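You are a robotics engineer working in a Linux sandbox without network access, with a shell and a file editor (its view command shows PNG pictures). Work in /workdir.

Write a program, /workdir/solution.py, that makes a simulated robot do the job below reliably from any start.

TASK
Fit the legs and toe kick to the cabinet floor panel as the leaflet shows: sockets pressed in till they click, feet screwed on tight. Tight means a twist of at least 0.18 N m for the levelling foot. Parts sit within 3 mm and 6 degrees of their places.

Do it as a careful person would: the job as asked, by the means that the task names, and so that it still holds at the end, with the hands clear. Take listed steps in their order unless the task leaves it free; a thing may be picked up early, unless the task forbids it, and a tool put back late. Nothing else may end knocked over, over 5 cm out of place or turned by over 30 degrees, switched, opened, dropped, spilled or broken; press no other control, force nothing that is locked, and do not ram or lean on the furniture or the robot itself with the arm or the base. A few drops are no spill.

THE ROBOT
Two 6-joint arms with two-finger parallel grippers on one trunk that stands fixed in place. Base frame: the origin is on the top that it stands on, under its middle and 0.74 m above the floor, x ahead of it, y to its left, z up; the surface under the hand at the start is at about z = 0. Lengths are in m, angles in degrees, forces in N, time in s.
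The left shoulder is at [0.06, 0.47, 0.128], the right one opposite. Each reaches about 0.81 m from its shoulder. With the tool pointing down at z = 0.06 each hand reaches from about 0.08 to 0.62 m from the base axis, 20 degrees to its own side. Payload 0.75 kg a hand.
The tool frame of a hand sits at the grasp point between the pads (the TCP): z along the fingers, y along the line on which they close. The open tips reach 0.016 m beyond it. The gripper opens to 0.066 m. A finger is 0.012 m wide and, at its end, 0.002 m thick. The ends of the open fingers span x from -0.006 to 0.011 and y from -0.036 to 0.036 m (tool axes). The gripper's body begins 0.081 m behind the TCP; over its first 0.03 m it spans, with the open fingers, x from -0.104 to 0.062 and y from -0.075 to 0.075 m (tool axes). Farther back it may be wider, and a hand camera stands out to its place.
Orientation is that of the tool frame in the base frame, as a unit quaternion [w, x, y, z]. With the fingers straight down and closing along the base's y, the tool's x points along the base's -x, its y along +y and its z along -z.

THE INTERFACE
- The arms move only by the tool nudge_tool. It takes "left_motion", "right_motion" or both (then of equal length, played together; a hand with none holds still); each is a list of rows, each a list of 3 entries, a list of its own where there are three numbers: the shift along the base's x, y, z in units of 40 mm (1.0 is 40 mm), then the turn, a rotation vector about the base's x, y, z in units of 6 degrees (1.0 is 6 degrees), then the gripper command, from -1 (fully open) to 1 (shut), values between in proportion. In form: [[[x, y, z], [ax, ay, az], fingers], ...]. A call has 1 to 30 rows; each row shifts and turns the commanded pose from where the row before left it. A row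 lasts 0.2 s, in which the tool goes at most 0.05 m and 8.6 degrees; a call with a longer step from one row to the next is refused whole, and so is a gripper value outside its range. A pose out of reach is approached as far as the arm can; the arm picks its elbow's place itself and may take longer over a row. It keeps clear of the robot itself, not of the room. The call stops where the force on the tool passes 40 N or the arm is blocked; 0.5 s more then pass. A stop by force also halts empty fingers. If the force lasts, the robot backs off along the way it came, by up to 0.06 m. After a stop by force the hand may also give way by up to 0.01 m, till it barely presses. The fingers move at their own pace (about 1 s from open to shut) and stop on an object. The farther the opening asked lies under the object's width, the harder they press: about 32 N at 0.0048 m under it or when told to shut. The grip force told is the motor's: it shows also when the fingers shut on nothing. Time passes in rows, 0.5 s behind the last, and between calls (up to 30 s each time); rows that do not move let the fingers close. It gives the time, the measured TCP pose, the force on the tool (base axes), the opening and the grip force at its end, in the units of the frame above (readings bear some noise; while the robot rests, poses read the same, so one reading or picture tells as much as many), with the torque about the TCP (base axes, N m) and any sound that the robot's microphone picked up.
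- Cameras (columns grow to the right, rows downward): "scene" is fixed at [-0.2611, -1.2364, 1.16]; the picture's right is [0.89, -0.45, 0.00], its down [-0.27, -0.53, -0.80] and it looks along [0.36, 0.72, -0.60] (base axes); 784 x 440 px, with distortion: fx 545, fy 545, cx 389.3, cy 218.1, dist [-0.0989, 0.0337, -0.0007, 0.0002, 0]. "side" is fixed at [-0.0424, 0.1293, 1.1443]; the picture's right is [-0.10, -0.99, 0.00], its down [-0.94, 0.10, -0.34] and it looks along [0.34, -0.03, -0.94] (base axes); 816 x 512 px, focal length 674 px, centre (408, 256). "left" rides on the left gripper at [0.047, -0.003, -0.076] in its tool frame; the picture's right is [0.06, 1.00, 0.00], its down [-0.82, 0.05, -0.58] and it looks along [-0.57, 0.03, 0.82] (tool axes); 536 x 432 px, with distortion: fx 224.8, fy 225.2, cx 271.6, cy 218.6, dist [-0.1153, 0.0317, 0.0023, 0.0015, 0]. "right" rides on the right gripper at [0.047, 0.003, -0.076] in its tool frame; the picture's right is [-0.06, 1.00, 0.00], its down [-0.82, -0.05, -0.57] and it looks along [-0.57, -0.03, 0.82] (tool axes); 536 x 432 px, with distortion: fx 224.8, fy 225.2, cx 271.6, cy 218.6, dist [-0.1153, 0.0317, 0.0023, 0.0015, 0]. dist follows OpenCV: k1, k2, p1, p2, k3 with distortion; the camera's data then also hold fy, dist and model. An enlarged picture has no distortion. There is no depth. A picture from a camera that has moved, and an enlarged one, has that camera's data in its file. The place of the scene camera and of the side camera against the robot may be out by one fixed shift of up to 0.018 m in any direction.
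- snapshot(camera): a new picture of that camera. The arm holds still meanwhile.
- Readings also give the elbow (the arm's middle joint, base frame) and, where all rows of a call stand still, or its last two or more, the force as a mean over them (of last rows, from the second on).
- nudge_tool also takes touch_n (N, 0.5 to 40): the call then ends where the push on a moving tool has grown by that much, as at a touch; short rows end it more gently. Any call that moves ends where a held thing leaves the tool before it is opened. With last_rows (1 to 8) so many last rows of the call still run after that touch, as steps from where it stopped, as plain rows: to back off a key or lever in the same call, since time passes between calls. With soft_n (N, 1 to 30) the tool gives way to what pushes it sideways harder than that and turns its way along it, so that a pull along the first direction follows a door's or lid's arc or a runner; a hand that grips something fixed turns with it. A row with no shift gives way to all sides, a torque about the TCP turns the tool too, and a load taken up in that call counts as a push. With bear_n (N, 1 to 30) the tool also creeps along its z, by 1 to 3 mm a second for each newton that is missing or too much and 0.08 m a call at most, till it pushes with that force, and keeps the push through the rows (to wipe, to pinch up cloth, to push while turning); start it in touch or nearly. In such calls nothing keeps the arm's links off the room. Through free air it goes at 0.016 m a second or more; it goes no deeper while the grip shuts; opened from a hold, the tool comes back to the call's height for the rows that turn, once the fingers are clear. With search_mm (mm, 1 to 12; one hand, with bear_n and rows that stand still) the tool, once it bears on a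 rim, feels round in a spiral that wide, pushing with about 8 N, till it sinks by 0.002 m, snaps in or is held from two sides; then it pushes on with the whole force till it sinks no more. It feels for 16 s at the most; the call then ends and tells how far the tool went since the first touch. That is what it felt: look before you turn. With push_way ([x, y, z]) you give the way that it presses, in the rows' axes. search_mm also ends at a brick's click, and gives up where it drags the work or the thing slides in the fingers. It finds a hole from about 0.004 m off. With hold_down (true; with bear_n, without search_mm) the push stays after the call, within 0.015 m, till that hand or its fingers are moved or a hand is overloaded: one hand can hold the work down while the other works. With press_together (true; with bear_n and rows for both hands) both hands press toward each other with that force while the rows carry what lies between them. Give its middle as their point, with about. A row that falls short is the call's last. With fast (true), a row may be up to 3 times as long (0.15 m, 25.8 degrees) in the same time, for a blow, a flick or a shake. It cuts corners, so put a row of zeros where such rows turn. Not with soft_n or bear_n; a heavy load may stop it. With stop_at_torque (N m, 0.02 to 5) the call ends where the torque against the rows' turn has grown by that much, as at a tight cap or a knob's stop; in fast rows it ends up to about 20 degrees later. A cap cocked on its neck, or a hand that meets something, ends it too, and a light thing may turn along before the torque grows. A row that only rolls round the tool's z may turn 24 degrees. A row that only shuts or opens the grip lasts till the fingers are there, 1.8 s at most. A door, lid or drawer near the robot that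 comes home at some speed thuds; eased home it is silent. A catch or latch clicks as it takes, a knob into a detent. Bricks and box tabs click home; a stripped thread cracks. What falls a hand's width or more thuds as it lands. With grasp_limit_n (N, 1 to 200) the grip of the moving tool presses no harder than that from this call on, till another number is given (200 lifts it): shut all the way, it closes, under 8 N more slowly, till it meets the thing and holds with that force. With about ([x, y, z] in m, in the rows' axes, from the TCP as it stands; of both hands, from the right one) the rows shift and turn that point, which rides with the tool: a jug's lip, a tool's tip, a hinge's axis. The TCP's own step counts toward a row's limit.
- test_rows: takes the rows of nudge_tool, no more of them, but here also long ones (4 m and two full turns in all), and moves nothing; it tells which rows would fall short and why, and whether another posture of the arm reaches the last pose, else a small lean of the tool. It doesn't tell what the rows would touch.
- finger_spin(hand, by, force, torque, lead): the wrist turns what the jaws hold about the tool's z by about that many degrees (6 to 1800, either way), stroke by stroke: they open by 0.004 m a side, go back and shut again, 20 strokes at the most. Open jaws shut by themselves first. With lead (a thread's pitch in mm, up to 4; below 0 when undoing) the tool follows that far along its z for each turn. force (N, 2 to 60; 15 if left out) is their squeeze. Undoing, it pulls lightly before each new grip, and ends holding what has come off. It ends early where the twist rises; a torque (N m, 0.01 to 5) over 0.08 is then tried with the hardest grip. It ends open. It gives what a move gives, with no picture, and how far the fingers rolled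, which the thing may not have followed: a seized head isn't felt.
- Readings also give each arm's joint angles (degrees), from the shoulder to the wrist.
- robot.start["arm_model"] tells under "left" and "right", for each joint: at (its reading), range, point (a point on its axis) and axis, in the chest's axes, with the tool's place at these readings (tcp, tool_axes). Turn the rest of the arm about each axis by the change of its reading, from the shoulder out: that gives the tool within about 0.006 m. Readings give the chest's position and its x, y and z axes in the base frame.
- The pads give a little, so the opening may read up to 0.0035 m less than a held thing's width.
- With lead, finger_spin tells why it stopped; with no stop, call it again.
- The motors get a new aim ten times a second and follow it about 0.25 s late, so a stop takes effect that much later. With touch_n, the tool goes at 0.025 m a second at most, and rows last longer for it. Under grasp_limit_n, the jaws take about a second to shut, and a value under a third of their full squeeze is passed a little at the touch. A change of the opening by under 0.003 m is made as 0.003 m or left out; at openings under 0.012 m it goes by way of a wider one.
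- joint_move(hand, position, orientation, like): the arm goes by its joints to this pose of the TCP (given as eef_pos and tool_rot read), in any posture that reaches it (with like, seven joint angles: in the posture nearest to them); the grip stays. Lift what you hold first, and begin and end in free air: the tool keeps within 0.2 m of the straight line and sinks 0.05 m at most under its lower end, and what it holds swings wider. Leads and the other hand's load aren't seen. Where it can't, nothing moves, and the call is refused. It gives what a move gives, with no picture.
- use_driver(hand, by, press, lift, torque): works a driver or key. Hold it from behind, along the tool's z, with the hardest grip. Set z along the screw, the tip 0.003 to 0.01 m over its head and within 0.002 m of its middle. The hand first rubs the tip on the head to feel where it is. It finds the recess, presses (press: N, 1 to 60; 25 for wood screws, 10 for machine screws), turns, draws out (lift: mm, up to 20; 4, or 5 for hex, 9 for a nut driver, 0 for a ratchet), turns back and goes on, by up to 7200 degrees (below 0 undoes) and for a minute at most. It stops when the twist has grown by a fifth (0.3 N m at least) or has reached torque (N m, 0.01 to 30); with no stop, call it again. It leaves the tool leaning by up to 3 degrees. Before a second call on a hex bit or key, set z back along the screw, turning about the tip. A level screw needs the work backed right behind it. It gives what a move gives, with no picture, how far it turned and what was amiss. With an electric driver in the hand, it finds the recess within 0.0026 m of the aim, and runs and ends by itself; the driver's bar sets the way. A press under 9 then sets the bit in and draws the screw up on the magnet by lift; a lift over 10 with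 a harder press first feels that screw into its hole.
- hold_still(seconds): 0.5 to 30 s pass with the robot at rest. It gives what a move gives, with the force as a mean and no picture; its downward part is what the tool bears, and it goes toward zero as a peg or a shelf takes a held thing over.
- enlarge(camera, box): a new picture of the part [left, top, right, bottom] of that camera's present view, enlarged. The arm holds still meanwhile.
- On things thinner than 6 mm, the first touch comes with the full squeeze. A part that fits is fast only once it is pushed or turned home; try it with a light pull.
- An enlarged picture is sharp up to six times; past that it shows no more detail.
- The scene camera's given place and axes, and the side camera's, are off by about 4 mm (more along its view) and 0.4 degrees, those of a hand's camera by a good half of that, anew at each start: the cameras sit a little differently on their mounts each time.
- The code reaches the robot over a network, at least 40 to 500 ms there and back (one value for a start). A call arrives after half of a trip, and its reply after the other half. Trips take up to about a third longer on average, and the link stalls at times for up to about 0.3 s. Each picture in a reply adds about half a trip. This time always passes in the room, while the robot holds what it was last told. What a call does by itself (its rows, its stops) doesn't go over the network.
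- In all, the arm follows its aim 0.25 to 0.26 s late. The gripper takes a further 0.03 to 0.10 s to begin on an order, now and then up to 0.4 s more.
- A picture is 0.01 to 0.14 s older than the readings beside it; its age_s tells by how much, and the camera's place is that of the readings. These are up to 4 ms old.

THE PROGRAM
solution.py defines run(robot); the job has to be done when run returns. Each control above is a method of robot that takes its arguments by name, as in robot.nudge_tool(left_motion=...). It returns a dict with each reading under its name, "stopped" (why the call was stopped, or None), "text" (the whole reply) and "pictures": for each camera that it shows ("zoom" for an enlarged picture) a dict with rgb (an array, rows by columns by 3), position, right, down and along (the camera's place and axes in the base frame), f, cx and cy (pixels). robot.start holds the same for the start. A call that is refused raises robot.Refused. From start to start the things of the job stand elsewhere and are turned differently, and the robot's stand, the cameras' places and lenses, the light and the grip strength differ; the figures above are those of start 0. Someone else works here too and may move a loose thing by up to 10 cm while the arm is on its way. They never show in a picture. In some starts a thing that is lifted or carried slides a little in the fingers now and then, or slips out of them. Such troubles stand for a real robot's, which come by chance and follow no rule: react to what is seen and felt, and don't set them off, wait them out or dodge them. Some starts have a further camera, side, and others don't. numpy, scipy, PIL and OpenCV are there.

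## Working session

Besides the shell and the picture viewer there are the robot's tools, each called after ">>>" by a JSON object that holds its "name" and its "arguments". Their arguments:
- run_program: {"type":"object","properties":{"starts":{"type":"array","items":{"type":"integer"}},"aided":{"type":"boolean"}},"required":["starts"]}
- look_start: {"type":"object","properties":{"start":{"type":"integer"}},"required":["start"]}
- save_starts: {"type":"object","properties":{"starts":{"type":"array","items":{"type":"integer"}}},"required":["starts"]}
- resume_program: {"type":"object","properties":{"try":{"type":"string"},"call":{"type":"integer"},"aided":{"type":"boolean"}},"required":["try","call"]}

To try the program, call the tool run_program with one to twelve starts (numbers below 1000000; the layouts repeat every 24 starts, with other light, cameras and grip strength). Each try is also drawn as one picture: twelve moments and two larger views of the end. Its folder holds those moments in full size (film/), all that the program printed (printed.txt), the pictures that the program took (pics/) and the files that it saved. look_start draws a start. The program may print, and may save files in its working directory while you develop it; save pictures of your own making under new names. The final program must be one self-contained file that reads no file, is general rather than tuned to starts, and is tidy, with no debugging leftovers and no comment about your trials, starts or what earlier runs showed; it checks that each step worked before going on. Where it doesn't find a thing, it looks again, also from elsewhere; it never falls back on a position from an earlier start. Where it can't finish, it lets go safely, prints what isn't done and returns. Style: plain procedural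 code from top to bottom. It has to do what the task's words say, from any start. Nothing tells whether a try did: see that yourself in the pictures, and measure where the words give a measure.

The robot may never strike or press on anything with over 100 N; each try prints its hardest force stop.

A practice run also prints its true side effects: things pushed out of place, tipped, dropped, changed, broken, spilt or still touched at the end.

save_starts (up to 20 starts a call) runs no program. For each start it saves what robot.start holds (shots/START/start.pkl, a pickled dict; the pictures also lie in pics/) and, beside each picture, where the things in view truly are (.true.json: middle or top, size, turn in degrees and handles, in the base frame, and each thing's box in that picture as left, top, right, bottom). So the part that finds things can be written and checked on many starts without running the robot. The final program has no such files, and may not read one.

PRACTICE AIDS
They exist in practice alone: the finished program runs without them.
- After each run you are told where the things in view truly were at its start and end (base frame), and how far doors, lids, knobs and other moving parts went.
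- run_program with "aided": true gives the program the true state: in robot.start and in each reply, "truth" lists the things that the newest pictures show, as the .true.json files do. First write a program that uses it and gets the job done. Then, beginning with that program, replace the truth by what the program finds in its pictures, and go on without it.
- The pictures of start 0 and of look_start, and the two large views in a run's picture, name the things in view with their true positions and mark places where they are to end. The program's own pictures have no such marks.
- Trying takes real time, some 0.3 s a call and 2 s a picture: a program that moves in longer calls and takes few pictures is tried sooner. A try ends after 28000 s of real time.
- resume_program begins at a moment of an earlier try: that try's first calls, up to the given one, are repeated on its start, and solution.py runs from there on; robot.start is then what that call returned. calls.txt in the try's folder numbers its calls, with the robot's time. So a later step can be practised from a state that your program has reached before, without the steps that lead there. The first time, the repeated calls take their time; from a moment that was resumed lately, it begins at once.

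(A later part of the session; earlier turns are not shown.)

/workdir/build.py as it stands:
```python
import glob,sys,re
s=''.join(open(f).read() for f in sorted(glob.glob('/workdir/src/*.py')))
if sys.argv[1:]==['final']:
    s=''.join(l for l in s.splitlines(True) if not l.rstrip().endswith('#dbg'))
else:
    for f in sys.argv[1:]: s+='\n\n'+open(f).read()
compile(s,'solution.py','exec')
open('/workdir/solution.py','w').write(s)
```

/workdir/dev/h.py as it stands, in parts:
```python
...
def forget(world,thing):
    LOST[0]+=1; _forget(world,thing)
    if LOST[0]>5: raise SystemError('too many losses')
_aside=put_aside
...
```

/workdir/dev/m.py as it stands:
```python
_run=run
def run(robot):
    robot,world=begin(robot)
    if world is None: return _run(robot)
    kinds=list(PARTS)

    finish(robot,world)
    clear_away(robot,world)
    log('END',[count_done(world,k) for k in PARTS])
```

>>> {"name": "run_program", "arguments": {"starts": [166,145,150,151,155,156,158,161,162,163,164,165]}}

```text
start 166: the program ran to its end; ended at 1426 s after 771 calls; force stops 0; side effects: none; picture: runs/043_start166/film.png
truly, at the start (base frame, m): cabinet floor panel middle [0.323, 0.048, 0.009], turned 88.0 degrees; square leg middle [0.514, -0.147, 0.044], turned 120.0 degrees; square leg middle [0.275, -0.287, 0.044], turned 119.0 degrees; square leg middle [0.389, -0.184, 0.044], turned 144.0 degrees; square leg middle [0.179, -0.376, 0.044], turned -93.0 degrees; toe kick clip middle [0.454, 0.264, 0.015], turned 84.0 degrees; toe kick clip middle [0.342, 0.285, 0.015], turned 147.0 degrees; toe kick board middle [0.38, 0.47, 0.056], turned 0.0 degrees; leg socket middle [0.282, 0.57, 0.018], turned -8.0 degrees; levelling foot middle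 [0.357, -0.48, 0.018], turned -33.0 degrees; leg socket middle [0.139, 0.301, 0.018], turned 67.0 degrees; levelling foot middle [0.027, -0.133, 0.018], turned -112.0 degrees; leg socket middle [0.255, 0.289, 0.018], turned -84.0 degrees; levelling foot middle [0.426, -0.351, 0.018], turned -87.0 degrees; leg socket middle [0.309, 0.379, 0.018], turned -100.0 degrees; levelling foot middle [0.311, -0.199, 0.018], turned -30.0 degrees
truly, at the end (base frame, m): cabinet floor panel middle [0.323, 0.049, 0.009], turned 88.0 degrees; square leg middle [0.425, 0.171, 0.068], turned -94.0 degrees; square leg middle [0.308, -0.075, 0.068], turned 176.0 degrees; square leg middle [0.418, -0.079, 0.068], turned 177.0 degrees; square leg middle [0.315, 0.175, 0.068], turned -3.0 degrees; toe kick clip middle [0.295, -0.075, 0.059], turned 87.0 degrees; toe kick clip middle [0.303, 0.175, 0.059], turned 87.0 degrees; toe kick board middle [0.265, 0.051, 0.064], turned 88.0 degrees; leg socket middle [0.417, -0.079, 0.027], turned 178.0 degrees; levelling foot middle [0.307, -0.075, 0.108], turned 10.0 degrees; leg socket middle [0.425, 0.171, 0.027], turned 88.0 degrees; levelling foot middle [0.425, 0.171, 0.108], turned -70.0 degrees; leg socket middle [0.315, 0.175, 0.027], turned -92.0 degrees; levelling foot middle [0.315, 0.175, 0.108], turned 1.0 degrees; leg socket middle [0.308, -0.075, 0.027], turned -92.0 degrees; levelling foot middle [0.417, -0.079, 0.108], turned -34.0 degrees

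start 145: the program ran to its end; ended at 1148 s after 646 calls; force stops 0; side effects: none; picture: runs/043_start145/film.png
truly, at the start (base frame, m): cabinet floor panel middle [0.34, 0.15, 0.009], turned -90.0 degrees; square leg middle [0.229, -0.166, 0.044], turned -93.0 degrees; square leg middle [0.506, -0.209, 0.044], turned 114.0 degrees; square leg middle [0.417, -0.09, 0.044], turned -104.0 degrees; square leg middle [0.158, 0.13, 0.044], turned -31.0 degrees; toe kick clip middle [0.505, 0.376, 0.015], turned -176.0 degrees; toe kick clip middle [0.43, 0.383, 0.015], turned -89.0 degrees; toe kick board middle [0.413, 0.644, 0.046], turned -5.0 degrees; leg socket middle [0.536, 0.487, 0.018], turned 30.0 degrees; levelling foot middle [0.305, -0.248, 0.018], turned -122.0 degrees; leg socket middle [0.215, 0.404, 0.018], turned -165.0 degrees; levelling foot middle [0.499, -0.085, 0.018], turned 1.0 degrees; leg socket middle [0.33, 0.399, 0.018], turned 140.0 degrees; levelling foot middle [0.278, -0.071, 0.018], turned -155.0 degrees; leg socket middle [0.271, 0.52, 0.018], turned -91.0 degrees; levelling foot middle [0.419, -0.273, 0.018], turned -30.0 degrees
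truly, at the end (base frame, m): cabinet floor panel middle [0.34, 0.15, 0.009], turned -90.0 degrees; square leg middle [0.352, 0.025, 0.068], turned -92.0 degrees; square leg middle [0.242, 0.025, 0.068], turned 178.0 degrees; square leg middle [0.243, 0.276, 0.068], turned -92.0 degrees; square leg middle [0.353, 0.275, 0.068], turned -2.0 degrees; toe kick clip middle [0.365, 0.025, 0.059], turned -92.0 degrees; toe kick clip middle [0.366, 0.275, 0.059], turned -92.0 degrees; toe kick board middle [0.401, 0.149, 0.064], turned -90.0 degrees; leg socket middle [0.243, 0.275, 0.027], turned 0.0 degrees; levelling foot middle [0.242, 0.025, 0.108], turned -80.0 degrees; leg socket middle [0.242, 0.025, 0.027], turned 90.0 degrees; levelling foot middle [0.353, 0.275, 0.108], turned 90.0 degrees; leg socket middle [0.353, 0.275, 0.027], turned 90.0 degrees; levelling foot middle [0.243, 0.276, 0.108], turned -159.0 degrees; leg socket middle [0.352, 0.025, 0.027], turned 180.0 degrees; levelling foot middle [0.352, 0.025, 0.108], turned -33.0 degrees

start 150: the program ran to its end; ended at 1673 s after 950 calls; force stops 0; side effects: none; picture: runs/043_start150/film.png
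truly, at the start (base frame, m): cabinet floor panel middle [0.345, 0.022, 0.009], turned 92.0 degrees; square leg middle [0.09, -0.274, 0.044], turned 159.0 degrees; square leg middle [0.524, -0.193, 0.044], turned -27.0 degrees; square leg middle [0.163, -0.189, 0.044], turned -13.0 degrees; square leg middle [0.526, -0.25, 0.044], turned 175.0 degrees; toe kick clip middle [0.126, 0.15, 0.015], turned -17.0 degrees; toe kick clip middle [0.472, 0.28, 0.015], turned -115.0 degrees; toe kick board middle [0.38, 0.47, 0.056], turned 0.0 degrees; leg socket middle [0.368, 0.344, 0.018], turned 156.0 degrees; levelling foot middle [0.331, -0.283, 0.018], turned -161.0 degrees; leg socket middle [0.237, 0.378, 0.018], turned 173.0 degrees; levelling foot middle [0.199, -0.388, 0.018], turned -8.0 degrees; leg socket middle [0.341, 0.246, 0.018], turned -16.0 degrees; levelling foot middle [0.423, -0.222, 0.018], turned -21.0 degrees; leg socket middle [0.183, 0.276, 0.018], turned 127.0 degrees; levelling foot middle [0.491, -0.345, 0.018], turned -3.0 degrees
truly, at the end (base frame, m): cabinet floor panel middle [0.346, 0.023, 0.009], turned 92.0 degrees; square leg middle [0.448, -0.099, 0.068], turned 90.0 degrees; square leg middle [0.44, 0.151, 0.068], turned 90.0 degrees; square leg middle [0.338, -0.103, 0.068], turned 0.0 degrees; square leg middle [0.33, 0.147, 0.068], turned -180.0 degrees; toe kick clip middle [0.318, 0.147, 0.059], turned 90.0 degrees; toe kick clip middle [0.325, -0.103, 0.059], turned 91.0 degrees; toe kick board middle [0.287, 0.021, 0.064], turned 92.0 degrees; leg socket middle [0.338, -0.103, 0.027], turned 92.0 degrees; levelling foot middle [0.338, -0.103, 0.108], turned -161.0 degrees; leg socket middle [0.33, 0.147, 0.027],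 turned -178.0 degrees; levelling foot middle [0.33, 0.147, 0.108], turned -55.0 degrees; leg socket middle [0.44, 0.151, 0.027], turned 2.0 degrees; levelling foot middle [0.448, -0.099, 0.108], turned -23.0 degrees; leg socket middle [0.448, -0.099, 0.027], turned 92.0 degrees; levelling foot middle [0.44, 0.151, 0.108], turned -56.0 degrees

start 151: the program ran to its end; ended at 1309 s after 748 calls; force stops 0; side effects: none; picture: runs/043_start151/film.png
truly, at the start (base frame, m): cabinet floor panel middle [0.34, 0.1, 0.009], turned -90.0 degrees; square leg middle [0.214, -0.351, 0.044], turned -178.0 degrees; square leg middle [0.355, -0.116, 0.044], turned -54.0 degrees; square leg middle [0.522, -0.07, 0.044], turned 44.0 degrees; square leg middle [0.467, -0.144, 0.044], turned -154.0 degrees; toe kick clip middle [0.263, 0.392, 0.015], turned 23.0 degrees; toe kick clip middle [0.521, 0.169, 0.015], turned -8.0 degrees; toe kick board middle [0.307, 0.662, 0.046], turned -165.0 degrees; leg socket middle [0.509, 0.45, 0.018], turned 171.0 degrees; levelling foot middle [0.356, -0.374, 0.018], turned 114.0 degrees; leg socket middle [0.238, 0.503, 0.018], turned -57.0 degrees; levelling foot middle [0.124, -0.063, 0.018], turned 62.0 degrees; leg socket middle [0.462, 0.365, 0.018], turned -114.0 degrees; levelling foot middle [0.477, -0.255, 0.018], turned 19.0 degrees; leg socket middle [0.128, 0.241, 0.018], turned -27.0 degrees; levelling foot middle [0.343, -0.223, 0.018], turned -16.0 degrees
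truly, at the end (base frame, m): cabinet floor panel middle [0.34, 0.1, 0.009], turned -90.0 degrees; square leg middle [0.242, 0.225, 0.068], turned 179.0 degrees; square leg middle [0.352, -0.025, 0.068], turned -2.0 degrees; square leg middle [0.352, 0.225, 0.068], turned 88.0 degrees; square leg middle [0.242, -0.025, 0.068], turned -91.0 degrees; toe kick clip middle [0.365, 0.225, 0.059], turned -92.0 degrees; toe kick clip middle [0.364, -0.026, 0.059], turned -92.0 degrees; toe kick board middle [0.4, 0.099, 0.064], turned -90.0 degrees; leg socket middle [0.242, -0.025, 0.027], turned 90.0 degrees; levelling foot middle [0.242, 0.225, 0.108], turned 68.0 degrees; leg socket middle [0.242, 0.225, 0.027], turned -90.0 degrees; levelling foot middle [0.353, 0.225, 0.108], turned 106.0 degrees; leg socket middle [0.352, -0.025, 0.027], turned 180.0 degrees; levelling foot middle [0.352, -0.025, 0.108], turned 21.0 degrees; leg socket middle [0.352, 0.225, 0.027], turned 0.0 degrees; levelling foot middle [0.242, -0.025, 0.108], turned 27.0 degrees

start 155: the program ran to its end; ended at 1179 s after 634 calls; force stops 0; side effects: none; picture: runs/043_start155/film.png
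truly, at the start (base frame, m): cabinet floor panel middle [0.34, 0.1, 0.009], turned -90.0 degrees; square leg middle [0.102, 0.084, 0.044], turned 102.0 degrees; square leg middle [0.042, -0.14, 0.044], turned 141.0 degrees; square leg middle [0.517, 0.033, 0.044], turned -40.0 degrees; square leg middle [0.159, 0.162, 0.044], turned 153.0 degrees; toe kick clip middle [0.524, 0.363, 0.015], turned 2.0 degrees; toe kick clip middle [0.472, 0.439, 0.015], turned -80.0 degrees; toe kick board middle [0.372, 0.577, 0.046], turned -16.0 degrees; leg socket middle [0.243, 0.383, 0.018], turned -151.0 degrees; levelling foot middle [0.222, -0.273, 0.018], turned -143.0 degrees; leg socket middle [0.454, 0.358, 0.018], turned 92.0 degrees; levelling foot middle [0.307, -0.235, 0.018], turned -97.0 degrees; leg socket middle [0.345, 0.326, 0.018], turned -115.0 degrees; levelling foot middle [0.347, -0.335, 0.018], turned -132.0 degrees; leg socket middle [0.343, 0.447, 0.018], turned -128.0 degrees; levelling foot middle [0.466, -0.191, 0.018], turned -113.0 degrees
truly, at the end (base frame, m): cabinet floor panel middle [0.339, 0.101, 0.009], turned -90.0 degrees; square leg middle [0.241, -0.025, 0.068], turned 89.0 degrees; square leg middle [0.351, -0.024, 0.068], turned 178.0 degrees; square leg middle [0.35, 0.226, 0.068], turned -2.0 degrees; square leg middle [0.24, 0.225, 0.068], turned 179.0 degrees; toe kick clip middle [0.364, -0.024, 0.059], turned -90.0 degrees; toe kick clip middle [0.363, 0.226, 0.059], turned -91.0 degrees; toe kick board middle [0.398, 0.101, 0.064], turned -90.0 degrees; leg socket middle [0.35, 0.226, 0.027], turned -180.0 degrees; levelling foot middle [0.351, -0.024, 0.108], turned -145.0 degrees; leg socket middle [0.351, -0.024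, 0.027], turned 90.0 degrees; levelling foot middle [0.241, -0.024, 0.108], turned -55.0 degrees; leg socket middle [0.241, -0.025, 0.027], turned -180.0 degrees; levelling foot middle [0.24, 0.225, 0.108], turned 137.0 degrees; leg socket middle [0.24, 0.225, 0.027], turned -180.0 degrees; levelling foot middle [0.35, 0.226, 0.108], turned 154.0 degrees

start 156: the program ran to its end; ended at 1372 s after 732 calls; force stops 0; side effects: none; picture: runs/043_start156/film.png
truly, at the start (base frame, m): cabinet floor panel middle [0.378, 0.046, 0.009], turned -89.0 degrees; square leg middle [0.119, -0.212, 0.044], turned -106.0 degrees; square leg middle [0.437, -0.233, 0.044], turned -72.0 degrees; square leg middle [0.18, -0.051, 0.044], turned 76.0 degrees; square leg middle [0.397, -0.179, 0.044], turned 0.0 degrees; toe kick clip middle [0.121, 0.148, 0.015], turned 148.0 degrees; toe kick clip middle [0.533, 0.318, 0.015], turned -27.0 degrees; toe kick board middle [0.38, 0.47, 0.056], turned 0.0 degrees; leg socket middle [0.054, 0.254, 0.018], turned -173.0 degrees; levelling foot middle [0.378, -0.378, 0.018], turned 25.0 degrees; leg socket middle [0.231, 0.279, 0.018], turned -86.0 degrees; levelling foot middle [0.204, -0.317, 0.018], turned -162.0 degrees; leg socket middle [0.373, 0.361, 0.018], turned 110.0 degrees; levelling foot middle [0.284, -0.195, 0.018], turned -101.0 degrees; leg socket middle [0.324, 0.577, 0.018], turned 115.0 degrees; levelling foot middle [0.579, -0.357, 0.018], turned -176.0 degrees
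truly, at the end (base frame, m): cabinet floor panel middle [0.378, 0.046, 0.009], turned -89.0 degrees; square leg middle [0.393, -0.079, 0.068], turned -90.0 degrees; square leg middle [0.387, 0.171, 0.068], turned 90.0 degrees; square leg middle [0.284, -0.082, 0.068], turned 90.0 degrees; square leg middle [0.277, 0.168, 0.068], turned 0.0 degrees; toe kick clip middle [0.4, 0.171, 0.059], turned -90.0 degrees; toe kick clip middle [0.406, -0.079, 0.059], turned -89.0 degrees; toe kick board middle [0.438, 0.047, 0.064], turned -89.0 degrees; leg socket middle [0.283, -0.082, 0.027], turned -179.0 degrees; levelling foot middle [0.387, 0.171, 0.108], turned 164.0 degrees; leg socket middle [0.277, 0.168, 0.027], turned -89.0 degrees; levelling foot middle [0.284, -0.082, 0.108], turned -161.0 degrees; leg socket middle [0.387, 0.171, 0.027], turned 91.0 degrees; levelling foot middle [0.393, -0.079, 0.108], turned -101.0 degrees; leg socket middle [0.393, -0.079, 0.027], turned -89.0 degrees; levelling foot middle [0.277, 0.168, 0.108], turned 54.0 degrees

start 158: the program ran to its end; ended at 1240 s after 694 calls; force stops 0; side effects: none; picture: runs/043_start158/film.png
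truly, at the start (base frame, m): cabinet floor panel middle [0.266, 0.06, 0.009], turned 0.0 degrees; square leg middle [0.058, -0.299, 0.044], turned 66.0 degrees; square leg middle [0.31, -0.185, 0.044], turned 86.0 degrees; square leg middle [0.539, -0.312, 0.044], turned 101.0 degrees; square leg middle [0.266, -0.242, 0.044], turned 18.0 degrees; toe kick clip middle [0.481, 0.222, 0.015], turned 169.0 degrees; toe kick clip middle [0.467, 0.562, 0.015], turned 122.0 degrees; toe kick board middle [0.38, 0.47, 0.056], turned 0.0 degrees; leg socket middle [0.281, 0.273, 0.018], turned 39.0 degrees; levelling foot middle [0.159, -0.195, 0.018], turned 88.0 degrees; leg socket middle [0.132, 0.308, 0.018], turned -62.0 degrees; levelling foot middle [0.487, -0.393, 0.018], turned 93.0 degrees; leg socket middle [0.302, 0.377, 0.018], turned 178.0 degrees; levelling foot middle [0.268, -0.372, 0.018], turned -95.0 degrees; leg socket middle [0.277, 0.562, 0.018], turned 68.0 degrees; levelling foot middle [0.465, -0.207, 0.018], turned -170.0 degrees
truly, at the end (base frame, m): cabinet floor panel middle [0.266, 0.061, 0.009], turned 0.0 degrees; square leg middle [0.391, -0.038, 0.068], turned 88.0 degrees; square leg middle [0.392, 0.072, 0.068], turned 88.0 degrees; square leg middle [0.141, -0.037, 0.068], turned 178.0 degrees; square leg middle [0.142, 0.073, 0.068], turned 88.0 degrees; toe kick clip middle [0.142, 0.086, 0.059], turned -2.0 degrees; toe kick clip middle [0.392, 0.085, 0.059], turned -2.0 degrees; toe kick board middle [0.267, 0.121, 0.064], turned 0.0 degrees; leg socket middle [0.142, 0.073, 0.027], turned 0.0 degrees; levelling foot middle [0.142, 0.073, 0.108], turned 87.0 degrees; leg socket middle [0.141, -0.037, 0.027], turned -90.0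 degrees; levelling foot middle [0.141, -0.037, 0.108], turned -179.0 degrees; leg socket middle [0.392, 0.072, 0.027], turned 180.0 degrees; levelling foot middle [0.392, 0.072, 0.108], turned -143.0 degrees; leg socket middle [0.391, -0.038, 0.027], turned 90.0 degrees; levelling foot middle [0.391, -0.038, 0.108], turned -174.0 degrees

start 161: the program ran to its end; ended at 1556 s after 807 calls; force stops 0; side effects: none; picture: runs/043_start161/film.png
truly, at the start (base frame, m): cabinet floor panel middle [0.32, -0.036, 0.009], turned -90.0 degrees; square leg middle [0.498, -0.222, 0.044], turned 11.0 degrees; square leg middle [0.203, -0.415, 0.044], turned 59.0 degrees; square leg middle [0.142, -0.176, 0.044], turned 26.0 degrees; square leg middle [0.466, -0.444, 0.044], turned 172.0 degrees; toe kick clip middle [0.3, 0.47, 0.015], turned -94.0 degrees; toe kick clip middle [0.436, 0.249, 0.015], turned 168.0 degrees; toe kick board middle [0.38, 0.37, 0.056], turned 0.0 degrees; leg socket middle [0.086, 0.146, 0.018], turned 40.0 degrees; levelling foot middle [0.345, -0.276, 0.018], turned -2.0 degrees; leg socket middle [0.251, 0.18, 0.018], turned 173.0 degrees; levelling foot middle [0.303, -0.471, 0.018], turned -98.0 degrees; leg socket middle [0.356, 0.204, 0.018], turned -84.0 degrees; levelling foot middle [0.427, -0.376, 0.018], turned 9.0 degrees; leg socket middle [0.312, 0.309, 0.018], turned -90.0 degrees; levelling foot middle [0.587, -0.264, 0.018], turned -80.0 degrees
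truly, at the end (base frame, m): cabinet floor panel middle [0.32, -0.037, 0.009], turned -90.0 degrees; square leg middle [0.332, -0.162, 0.068], turned 90.0 degrees; square leg middle [0.332, 0.088, 0.068], turned 90.0 degrees; square leg middle [0.222, 0.088, 0.068], turned 89.0 degrees; square leg middle [0.222, -0.162, 0.068], turned -91.0 degrees; toe kick clip middle [0.344, -0.161, 0.059], turned -88.0 degrees; toe kick clip middle [0.344, 0.089, 0.059], turned -88.0 degrees; toe kick board middle [0.378, -0.035, 0.064], turned -90.0 degrees; leg socket middle [0.332, -0.162, 0.027], turned 90.0 degrees; levelling foot middle [0.222, -0.162, 0.108], turned -2.0 degrees; leg socket middle [0.222, 0.088, 0.027], turned 180.0 degrees; levelling foot middle [0.332, -0.162, 0.108], turned -53.0 degrees; leg socket middle [0.332, 0.088, 0.027], turned -90.0 degrees; levelling foot middle [0.331, 0.088, 0.108], turned 145.0 degrees; leg socket middle [0.222, -0.162, 0.027], turned 90.0 degrees; levelling foot middle [0.222, 0.088, 0.108], turned 54.0 degrees

start 162: the program ran to its end; ended at 1324 s after 657 calls; force stops 0; side effects: none; picture: runs/043_start162/film.png
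truly, at the start (base frame, m): cabinet floor panel middle [0.329, 0.129, 0.009], turned -90.0 degrees; square leg middle [0.245, -0.222, 0.044], turned -162.0 degrees; square leg middle [0.431, -0.088, 0.044], turned 28.0 degrees; square leg middle [0.149, -0.187, 0.044], turned -24.0 degrees; square leg middle [0.342, -0.201, 0.044], turned -120.0 degrees; toe kick clip middle [0.429, 0.682, 0.015], turned 41.0 degrees; toe kick clip middle [0.433, 0.431, 0.015], turned 155.0 degrees; toe kick board middle [0.38, 0.57, 0.056], turned 0.0 degrees; leg socket middle [0.302, 0.362, 0.018], turned -21.0 degrees; levelling foot middle [0.159, -0.264, 0.018], turned 129.0 degrees; leg socket middle [0.239, 0.443, 0.018], turned 87.0 degrees; levelling foot middle [0.258, -0.327, 0.018], turned 23.0 degrees; leg socket middle [0.024, 0.247, 0.018], turned -147.0 degrees; levelling foot middle [0.277, -0.103, 0.018], turned -52.0 degrees; leg socket middle [0.324, 0.455, 0.018], turned -106.0 degrees; levelling foot middle [0.486, -0.203, 0.018], turned -96.0 degrees
truly, at the end (base frame, m): cabinet floor panel middle [0.329, 0.129, 0.009], turned -90.0 degrees; square leg middle [0.23, 0.254, 0.068], turned 88.0 degrees; square leg middle [0.341, 0.254, 0.068], turned 179.0 degrees; square leg middle [0.231, 0.004, 0.068], turned -2.0 degrees; square leg middle [0.341, 0.004, 0.068], turned -91.0 degrees; toe kick clip middle [0.353, 0.254, 0.059], turned -92.0 degrees; toe kick clip middle [0.354, 0.004, 0.059], turned -91.0 degrees; toe kick board middle [0.388, 0.128, 0.064], turned -90.0 degrees; leg socket middle [0.231, 0.004, 0.027], turned -90.0 degrees; levelling foot middle [0.341, 0.254, 0.108], turned 126.0 degrees; leg socket middle [0.341, 0.004,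 0.027], turned 90.0 degrees; levelling foot middle [0.231, 0.004, 0.108], turned 66.0 degrees; leg socket middle [0.231, 0.254, 0.027], turned -90.0 degrees; levelling foot middle [0.23, 0.254, 0.108], turned -7.0 degrees; leg socket middle [0.341, 0.254, 0.027], turned -180.0 degrees; levelling foot middle [0.341, 0.004, 0.108], turned -97.0 degrees

start 163: the program ran to its end; ended at 1323 s after 701 calls; force stops 0; side effects: none; picture: runs/043_start163/film.png
truly, at the start (base frame, m): cabinet floor panel middle [0.359, 0.131, 0.009], turned -91.0 degrees; square leg middle [0.1, -0.055, 0.044], turned 3.0 degrees; square leg middle [0.528, -0.105, 0.044], turned -176.0 degrees; square leg middle [0.125, 0.039, 0.044], turned -165.0 degrees; square leg middle [0.238, -0.103, 0.044], turned 73.0 degrees; toe kick clip middle [0.454, 0.425, 0.015], turned 165.0 degrees; toe kick clip middle [0.349, 0.365, 0.015], turned -54.0 degrees; toe kick board middle [0.38, 0.57, 0.056], turned 0.0 degrees; leg socket middle [0.533, 0.651, 0.018], turned 13.0 degrees; levelling foot middle [0.064, -0.154, 0.018], turned -28.0 degrees; leg socket middle [0.154, 0.209, 0.018], turned -40.0 degrees; levelling foot middle [0.23, -0.337, 0.018], turned 11.0 degrees; leg socket middle [0.607, 0.507, 0.018], turned 131.0 degrees; levelling foot middle [0.459, -0.113, 0.018], turned 172.0 degrees; leg socket middle [0.282, 0.486, 0.018], turned -75.0 degrees; levelling foot middle [0.335, -0.188, 0.018], turned 95.0 degrees
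truly, at the end (base frame, m): cabinet floor panel middle [0.359, 0.132, 0.009], turned -91.0 degrees; square leg middle [0.263, 0.258, 0.068], turned -92.0 degrees; square leg middle [0.369, 0.006, 0.068], turned -92.0 degrees; square leg middle [0.374, 0.257, 0.068], turned -92.0 degrees; square leg middle [0.259, 0.008, 0.068], turned 87.0 degrees; toe kick clip middle [0.383, 0.006, 0.059], turned -92.0 degrees; toe kick clip middle [0.386, 0.256, 0.059], turned -93.0 degrees; toe kick board middle [0.419, 0.13, 0.064], turned -91.0 degrees; leg socket middle [0.259, 0.008, 0.027], turned -1.0 degrees; levelling foot middle [0.259, 0.008, 0.108], turned -32.0 degrees; leg socket middle [0.263, 0.258, 0.027], turned -1.0 degrees; levelling foot middle [0.263, 0.258, 0.108], turned -81.0 degrees; leg socket middle [0.369, 0.007, 0.027], turned -91.0 degrees; levelling foot middle [0.374, 0.257, 0.108], turned 36.0 degrees; leg socket middle [0.373, 0.257, 0.027], turned 179.0 degrees; levelling foot middle [0.369, 0.006, 0.108], turned 93.0 degrees

start 164: the program ran to its end; ended at 1219 s after 695 calls; force stops 0; side effects: none; picture: runs/043_start164/film.png
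truly, at the start (base frame, m): cabinet floor panel middle [0.341, 0.048, 0.009], turned -91.0 degrees; square leg middle [0.148, -0.221, 0.044], turned 140.0 degrees; square leg middle [0.084, -0.265, 0.044], turned -171.0 degrees; square leg middle [0.523, 0.036, 0.044], turned -57.0 degrees; square leg middle [0.203, -0.163, 0.044], turned -144.0 degrees; toe kick clip middle [0.497, 0.308, 0.015], turned 136.0 degrees; toe kick clip middle [0.496, 0.397, 0.015], turned -126.0 degrees; toe kick board middle [0.38, 0.47, 0.056], turned 0.0 degrees; leg socket middle [0.145, 0.251, 0.018], turned -100.0 degrees; levelling foot middle [0.364, -0.464, 0.018], turned -47.0 degrees; leg socket middle [0.269, 0.273, 0.018], turned -172.0 degrees; levelling foot middle [0.59, -0.171, 0.018], turned 178.0 degrees; leg socket middle [0.336, 0.588, 0.018], turned -6.0 degrees; levelling foot middle [0.279, -0.177, 0.018], turned -98.0 degrees; leg socket middle [0.396, 0.292, 0.018], turned 0.0 degrees; levelling foot middle [0.387, -0.265, 0.018], turned 130.0 degrees
truly, at the end (base frame, m): cabinet floor panel middle [0.342, 0.048, 0.009], turned -91.0 degrees; square leg middle [0.242, -0.076, 0.068], turned 178.0 degrees; square leg middle [0.352, -0.077, 0.068], turned 178.0 degrees; square leg middle [0.355, 0.173, 0.068], turned -92.0 degrees; square leg middle [0.245, 0.174, 0.068], turned 178.0 degrees; toe kick clip middle [0.368, 0.172, 0.059], turned -93.0 degrees; toe kick clip middle [0.365, -0.078, 0.059], turned -92.0 degrees; toe kick board middle [0.4, 0.047, 0.064], turned -91.0 degrees; leg socket middle [0.245, 0.174, 0.027], turned -91.0 degrees; levelling foot middle [0.352, -0.077, 0.108], turned -9.0 degrees; leg socket middle [0.355, 0.173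, 0.027], turned 179.0 degrees; levelling foot middle [0.245, 0.174, 0.108], turned 175.0 degrees; leg socket middle [0.352, -0.077, 0.027], turned -91.0 degrees; levelling foot middle [0.355, 0.173, 0.108], turned 33.0 degrees; leg socket middle [0.242, -0.076, 0.027], turned -91.0 degrees; levelling foot middle [0.242, -0.076, 0.108], turned 129.0 degrees

start 165: the program ran to its end; ended at 1541 s after 752 calls; force stops 0; side effects: none; picture: runs/043_start165/film.png
truly, at the start (base frame, m): cabinet floor panel middle [0.319, -0.066, 0.009], turned 166.0 degrees; square leg middle [0.51, -0.32, 0.044], turned -12.0 degrees; square leg middle [0.29, -0.52, 0.044], turned -124.0 degrees; square leg middle [0.567, -0.36, 0.044], turned -127.0 degrees; square leg middle [0.232, -0.312, 0.044], turned 103.0 degrees; toe kick clip middle [0.15, 0.255, 0.015], turned -73.0 degrees; toe kick clip middle [0.609, 0.227, 0.015], turned -169.0 degrees; toe kick board middle [0.38, 0.37, 0.056], turned 0.0 degrees; leg socket middle [0.256, 0.189, 0.018], turned -91.0 degrees; levelling foot middle [0.487, -0.436, 0.018], turned -2.0 degrees; leg socket middle [0.23, 0.454, 0.018], turned 160.0 degrees; levelling foot middle [0.211, -0.556, 0.018], turned 72.0 degrees; leg socket middle [0.394, 0.206, 0.018], turned -89.0 degrees; levelling foot middle [0.021, -0.175, 0.018], turned -96.0 degrees; leg socket middle [0.06, 0.153, 0.018], turned -15.0 degrees; levelling foot middle [0.302, -0.363, 0.018], turned 103.0 degrees
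truly, at the end (base frame, m): cabinet floor panel middle [0.318, -0.065, 0.009], turned 166.0 degrees; square leg middle [0.221, 0.06, 0.068], turned 75.0 degrees; square leg middle [0.194, -0.047, 0.068], turned -16.0 degrees; square leg middle [0.463, -0.001, 0.068], turned -106.0 degrees; square leg middle [0.437, -0.107, 0.068], turned 165.0 degrees; toe kick clip middle [0.191, -0.059, 0.059], turned 165.0 degrees; toe kick clip middle [0.433, -0.12, 0.059], turned 165.0 degrees; toe kick board middle [0.304, -0.122, 0.064], turned 166.0 degrees; leg socket middle [0.194, -0.047, 0.027], turned -104.0 degrees; levelling foot middle [0.194, -0.047, 0.108], turned 70.0 degrees; leg socket middle [0.463, -0.001, 0.027], turned 76.0 degrees; levelling foot middle [0.463, -0.001, 0.108], turned -119.0 degrees; leg socket middle [0.221, 0.06, 0.027], turned -104.0 degrees; levelling foot middle [0.437, -0.107, 0.108], turned -155.0 degrees; leg socket middle [0.437, -0.107, 0.027], turned -14.0 degrees; levelling foot middle [0.221, 0.06, 0.108], turned 130.0 degrees
```

```bash
cd /workdir && ls runs/043_start150; for d in runs/043_*; do echo "$d: $(cat $d/printed.txt | wc -c) $(cat $d/printed.txt | head -3)"; done; head -5 runs/043_start150/calls.txt | cut -c1-300; grep -ciE 'thud|crack|left the tool|slip' runs/043_*/calls.txt; cat runs/043_start150/calls.txt | awk '{print $3,$4}' | sort | uniq -c | sort -rn | head
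```

```text
calls.txt
film
film.png
pics
printed.txt
solution.py
runs/043_start145: 0 
runs/043_start150: 0 
runs/043_start151: 0 
runs/043_start155: 0 
runs/043_start156: 0 
runs/043_start158: 0 
runs/043_start161: 0 
runs/043_start162: 0 
runs/043_start163: 0 
runs/043_start164: 0 
runs/043_start165: 0 
runs/043_start166: 0 
1 2.2 s nudge_tool
2 7.0 s nudge_tool
3 7.1 s enlarge
4 13.6 s nudge_tool
5 13.6 s enlarge
runs/043_start145/calls.txt:0
runs/043_start150/calls.txt:0
runs/043_start151/calls.txt:0
runs/043_start155/calls.txt:0
runs/043_start156/calls.txt:0
runs/043_start158/calls.txt:0
runs/043_start161/calls.txt:0
runs/043_start162/calls.txt:0
runs/043_start163/calls.txt:0
runs/043_start164/calls.txt:0
runs/043_start165/calls.txt:0
runs/043_start166/calls.txt:0
    727 s nudge_tool
    223 s enlarge
```

View /workdir/runs/043_start150/film.png

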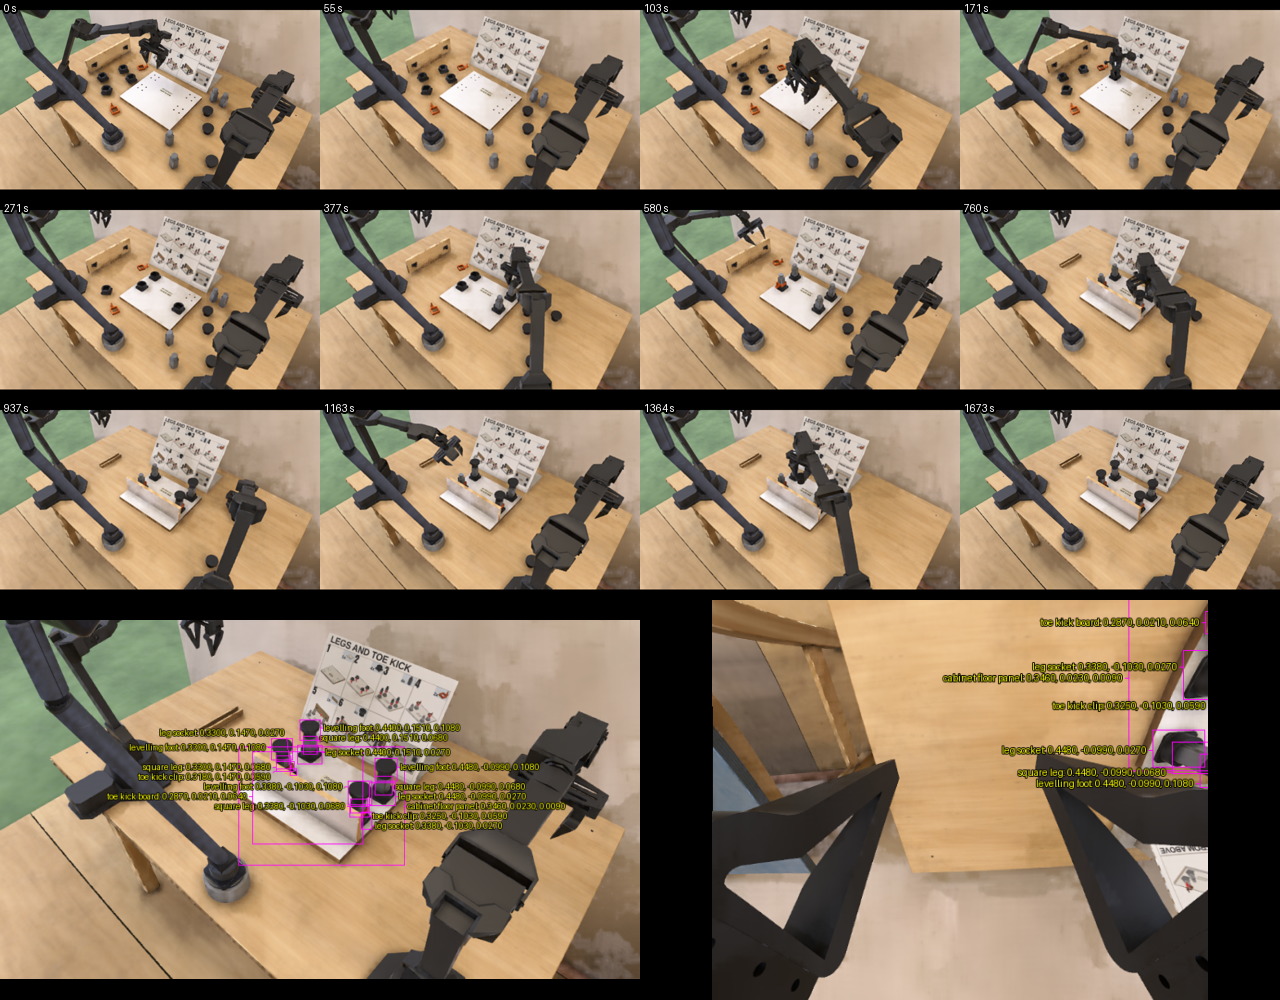

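```bash
cd /workdir && cat > sheet.py <<'EOF'
import sys,glob,cv2,numpy as np
d='runs/'+sys.argv[1]; a,b=float(sys.argv[2]),float(sys.argv[3]); step=int(sys.argv[4]) if len(sys.argv)>4 else 1
c=[l.split() for l in open(d+'/calls.txt') if 'enlarge' in l]; f=sorted(glob.glob(d+'/pics/*_zoom.png'))
ims=[]
for x,p in list(zip(c,f))[::step]:
    if a<=float(x[1])<=b:
        im=cv2.resize(cv2.imread(p),(160,128),interpolation=cv2.INTER_AREA); cv2.putText(im,f'{x[0]} {x[1][:-2]}',(2,12),0,.4,(0,255,255),1); ims.append(im)
while len(ims)%10: ims.append(ims[0]*0)
cv2.imwrite('v/a.png',np.vstack([np.hstack(ims[i:i+10]) for i in range(0,len(ims),10)])); print(len(ims))
EOF
python sheet.py 043_start150 930 1700
```

```text
80
```

View /workdir/v/a.png

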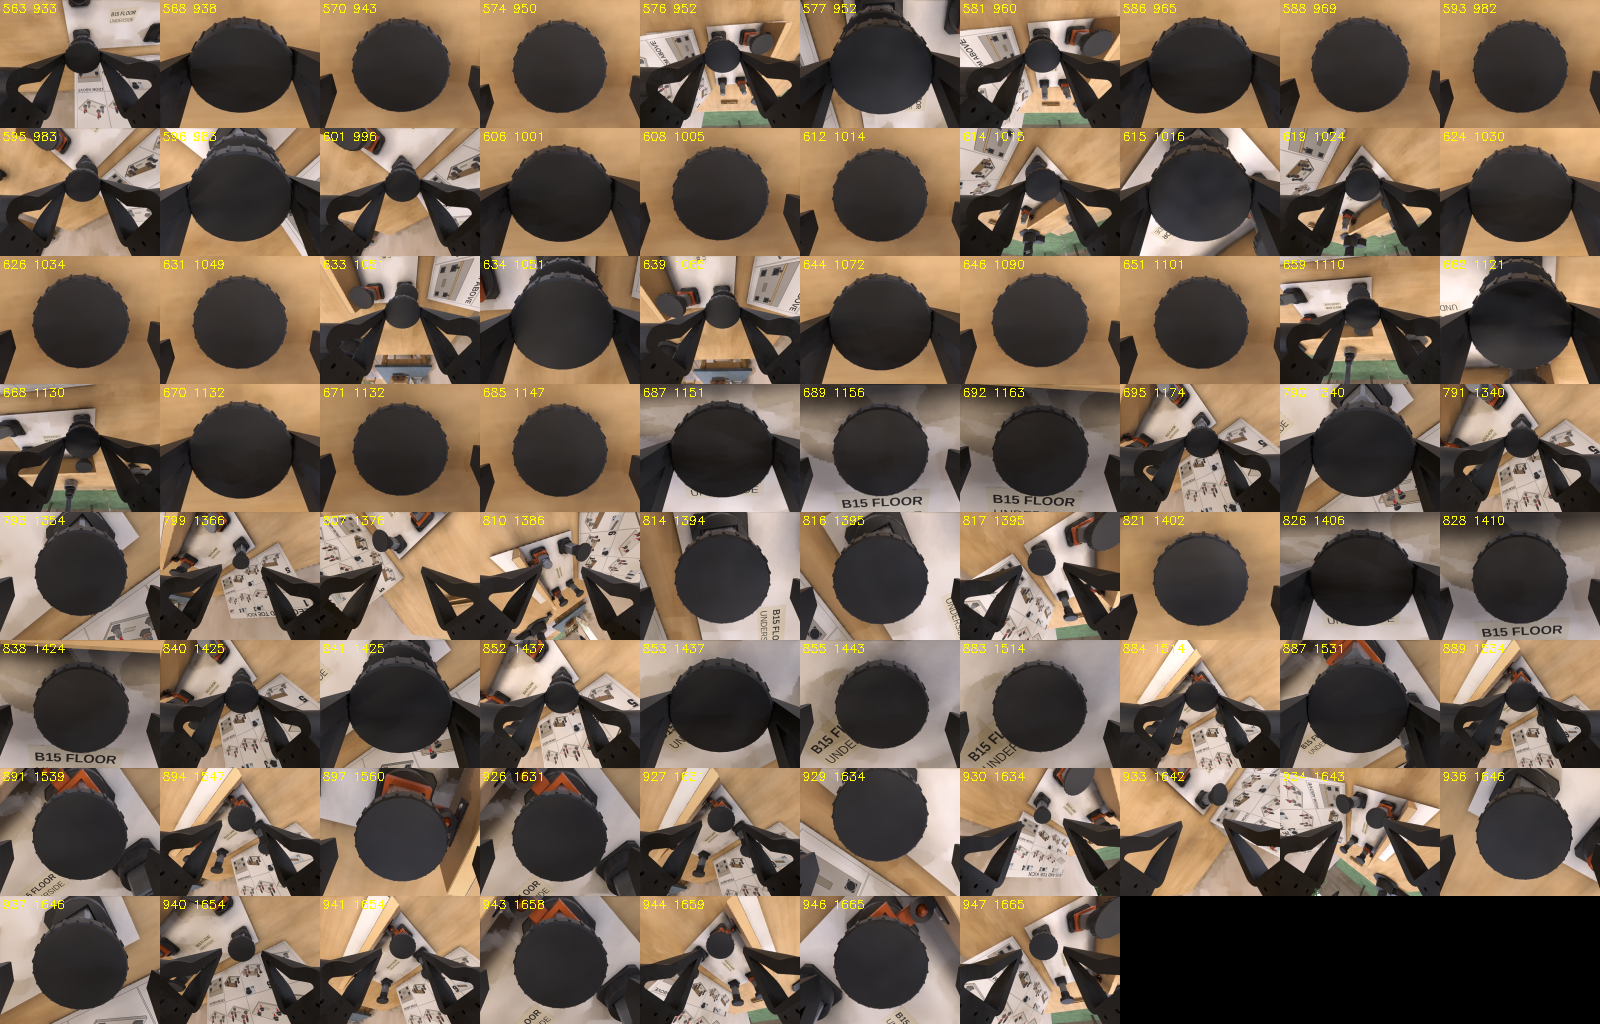

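```bash
cd /workdir && python sheet.py 043_start150 740 955 && sed -i 's/LOST\[0\]>5/LOST[0]>12/' dev/h.py && python build.py dev/h.py dev/m.py && rm -f resume.txt
```

```text
40
```

View /workdir/v/a.png

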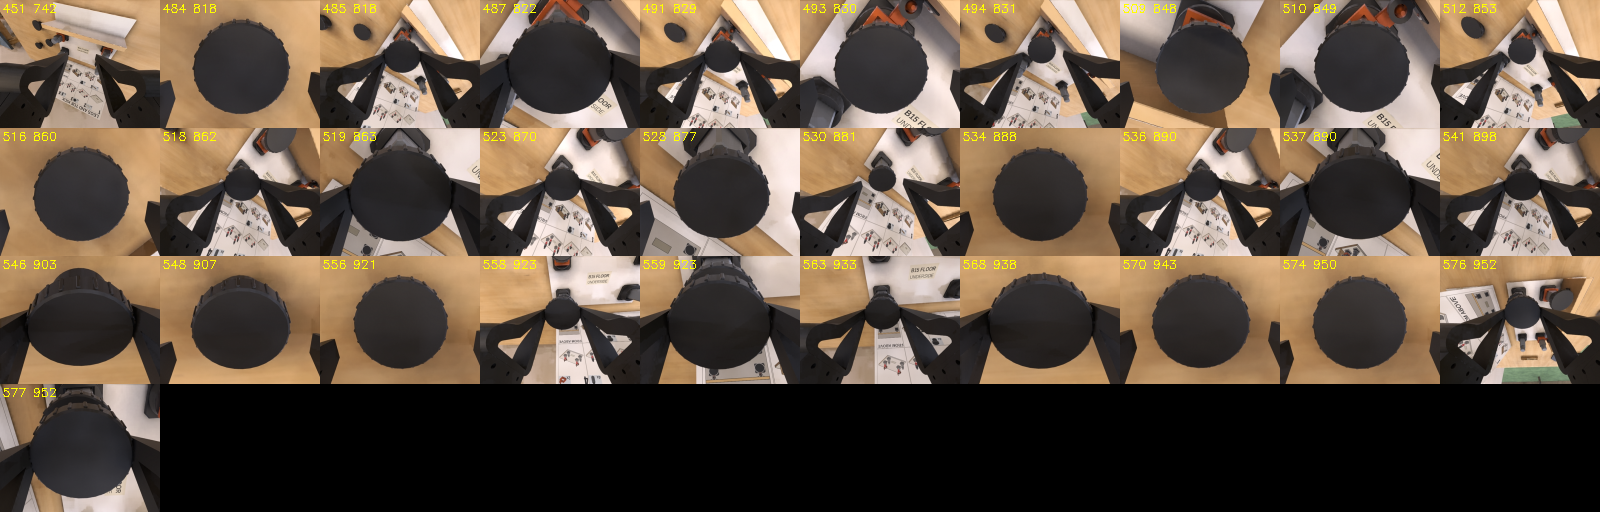

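>>> {"name": "run_program", "arguments": {"starts": [150]}}

```text
start 150: the program ran to its end; ended at 1364 s after 779 calls; force stops 0; side effects: none; picture: runs/044_start150/film.png
truly, at the start (base frame, m): cabinet floor panel middle [0.345, 0.022, 0.009], turned 92.0 degrees; square leg middle [0.09, -0.274, 0.044], turned 159.0 degrees; square leg middle [0.524, -0.193, 0.044], turned -27.0 degrees; square leg middle [0.163, -0.189, 0.044], turned -13.0 degrees; square leg middle [0.526, -0.25, 0.044], turned 175.0 degrees; toe kick clip middle [0.126, 0.15, 0.015], turned -17.0 degrees; toe kick clip middle [0.472, 0.28, 0.015], turned -115.0 degrees; toe kick board middle [0.38, 0.47, 0.056], turned 0.0 degrees; leg socket middle [0.368, 0.344, 0.018], turned 156.0 degrees; levelling foot middle [0.331, -0.283, 0.018], turned -161.0 degrees; leg socket middle [0.237, 0.378, 0.018], turned 173.0 degrees; levelling foot middle [0.199, -0.388, 0.018], turned -8.0 degrees; leg socket middle [0.341, 0.246, 0.018], turned -16.0 degrees; levelling foot middle [0.423, -0.222, 0.018], turned -21.0 degrees; leg socket middle [0.183, 0.276, 0.018], turned 127.0 degrees; levelling foot middle [0.491, -0.345, 0.018], turned -3.0 degrees
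truly, at the end (base frame, m): cabinet floor panel middle [0.346, 0.022, 0.009], turned 92.0 degrees; square leg middle [0.448, -0.099, 0.069], turned 91.0 degrees; square leg middle [0.44, 0.15, 0.068], turned 91.0 degrees; square leg middle [0.338, -0.103, 0.068], turned 1.0 degrees; square leg middle [0.33, 0.147, 0.068], turned -180.0 degrees; toe kick clip middle [0.317, 0.147, 0.059], turned 92.0 degrees; toe kick clip middle [0.326, -0.104, 0.059], turned 91.0 degrees; toe kick board middle [0.287, 0.021, 0.064], turned 92.0 degrees; leg socket middle [0.337, -0.103, 0.027], turned 92.0 degrees; levelling foot middle [0.338, -0.103, 0.108], turned -160.0 degrees; leg socket middle [0.33, 0.147, 0.027], turned -178.0 degrees; levelling foot middle [0.33, 0.147, 0.108], turned -51.0 degrees; leg socket middle [0.44, 0.15, 0.027], turned 2.0 degrees; levelling foot middle [0.449, -0.098, 0.109], turned -21.0 degrees; leg socket middle [0.447, -0.099, 0.027], turned 92.0 degrees; levelling foot middle [0.44, 0.15, 0.108], turned -46.0 degrees
```

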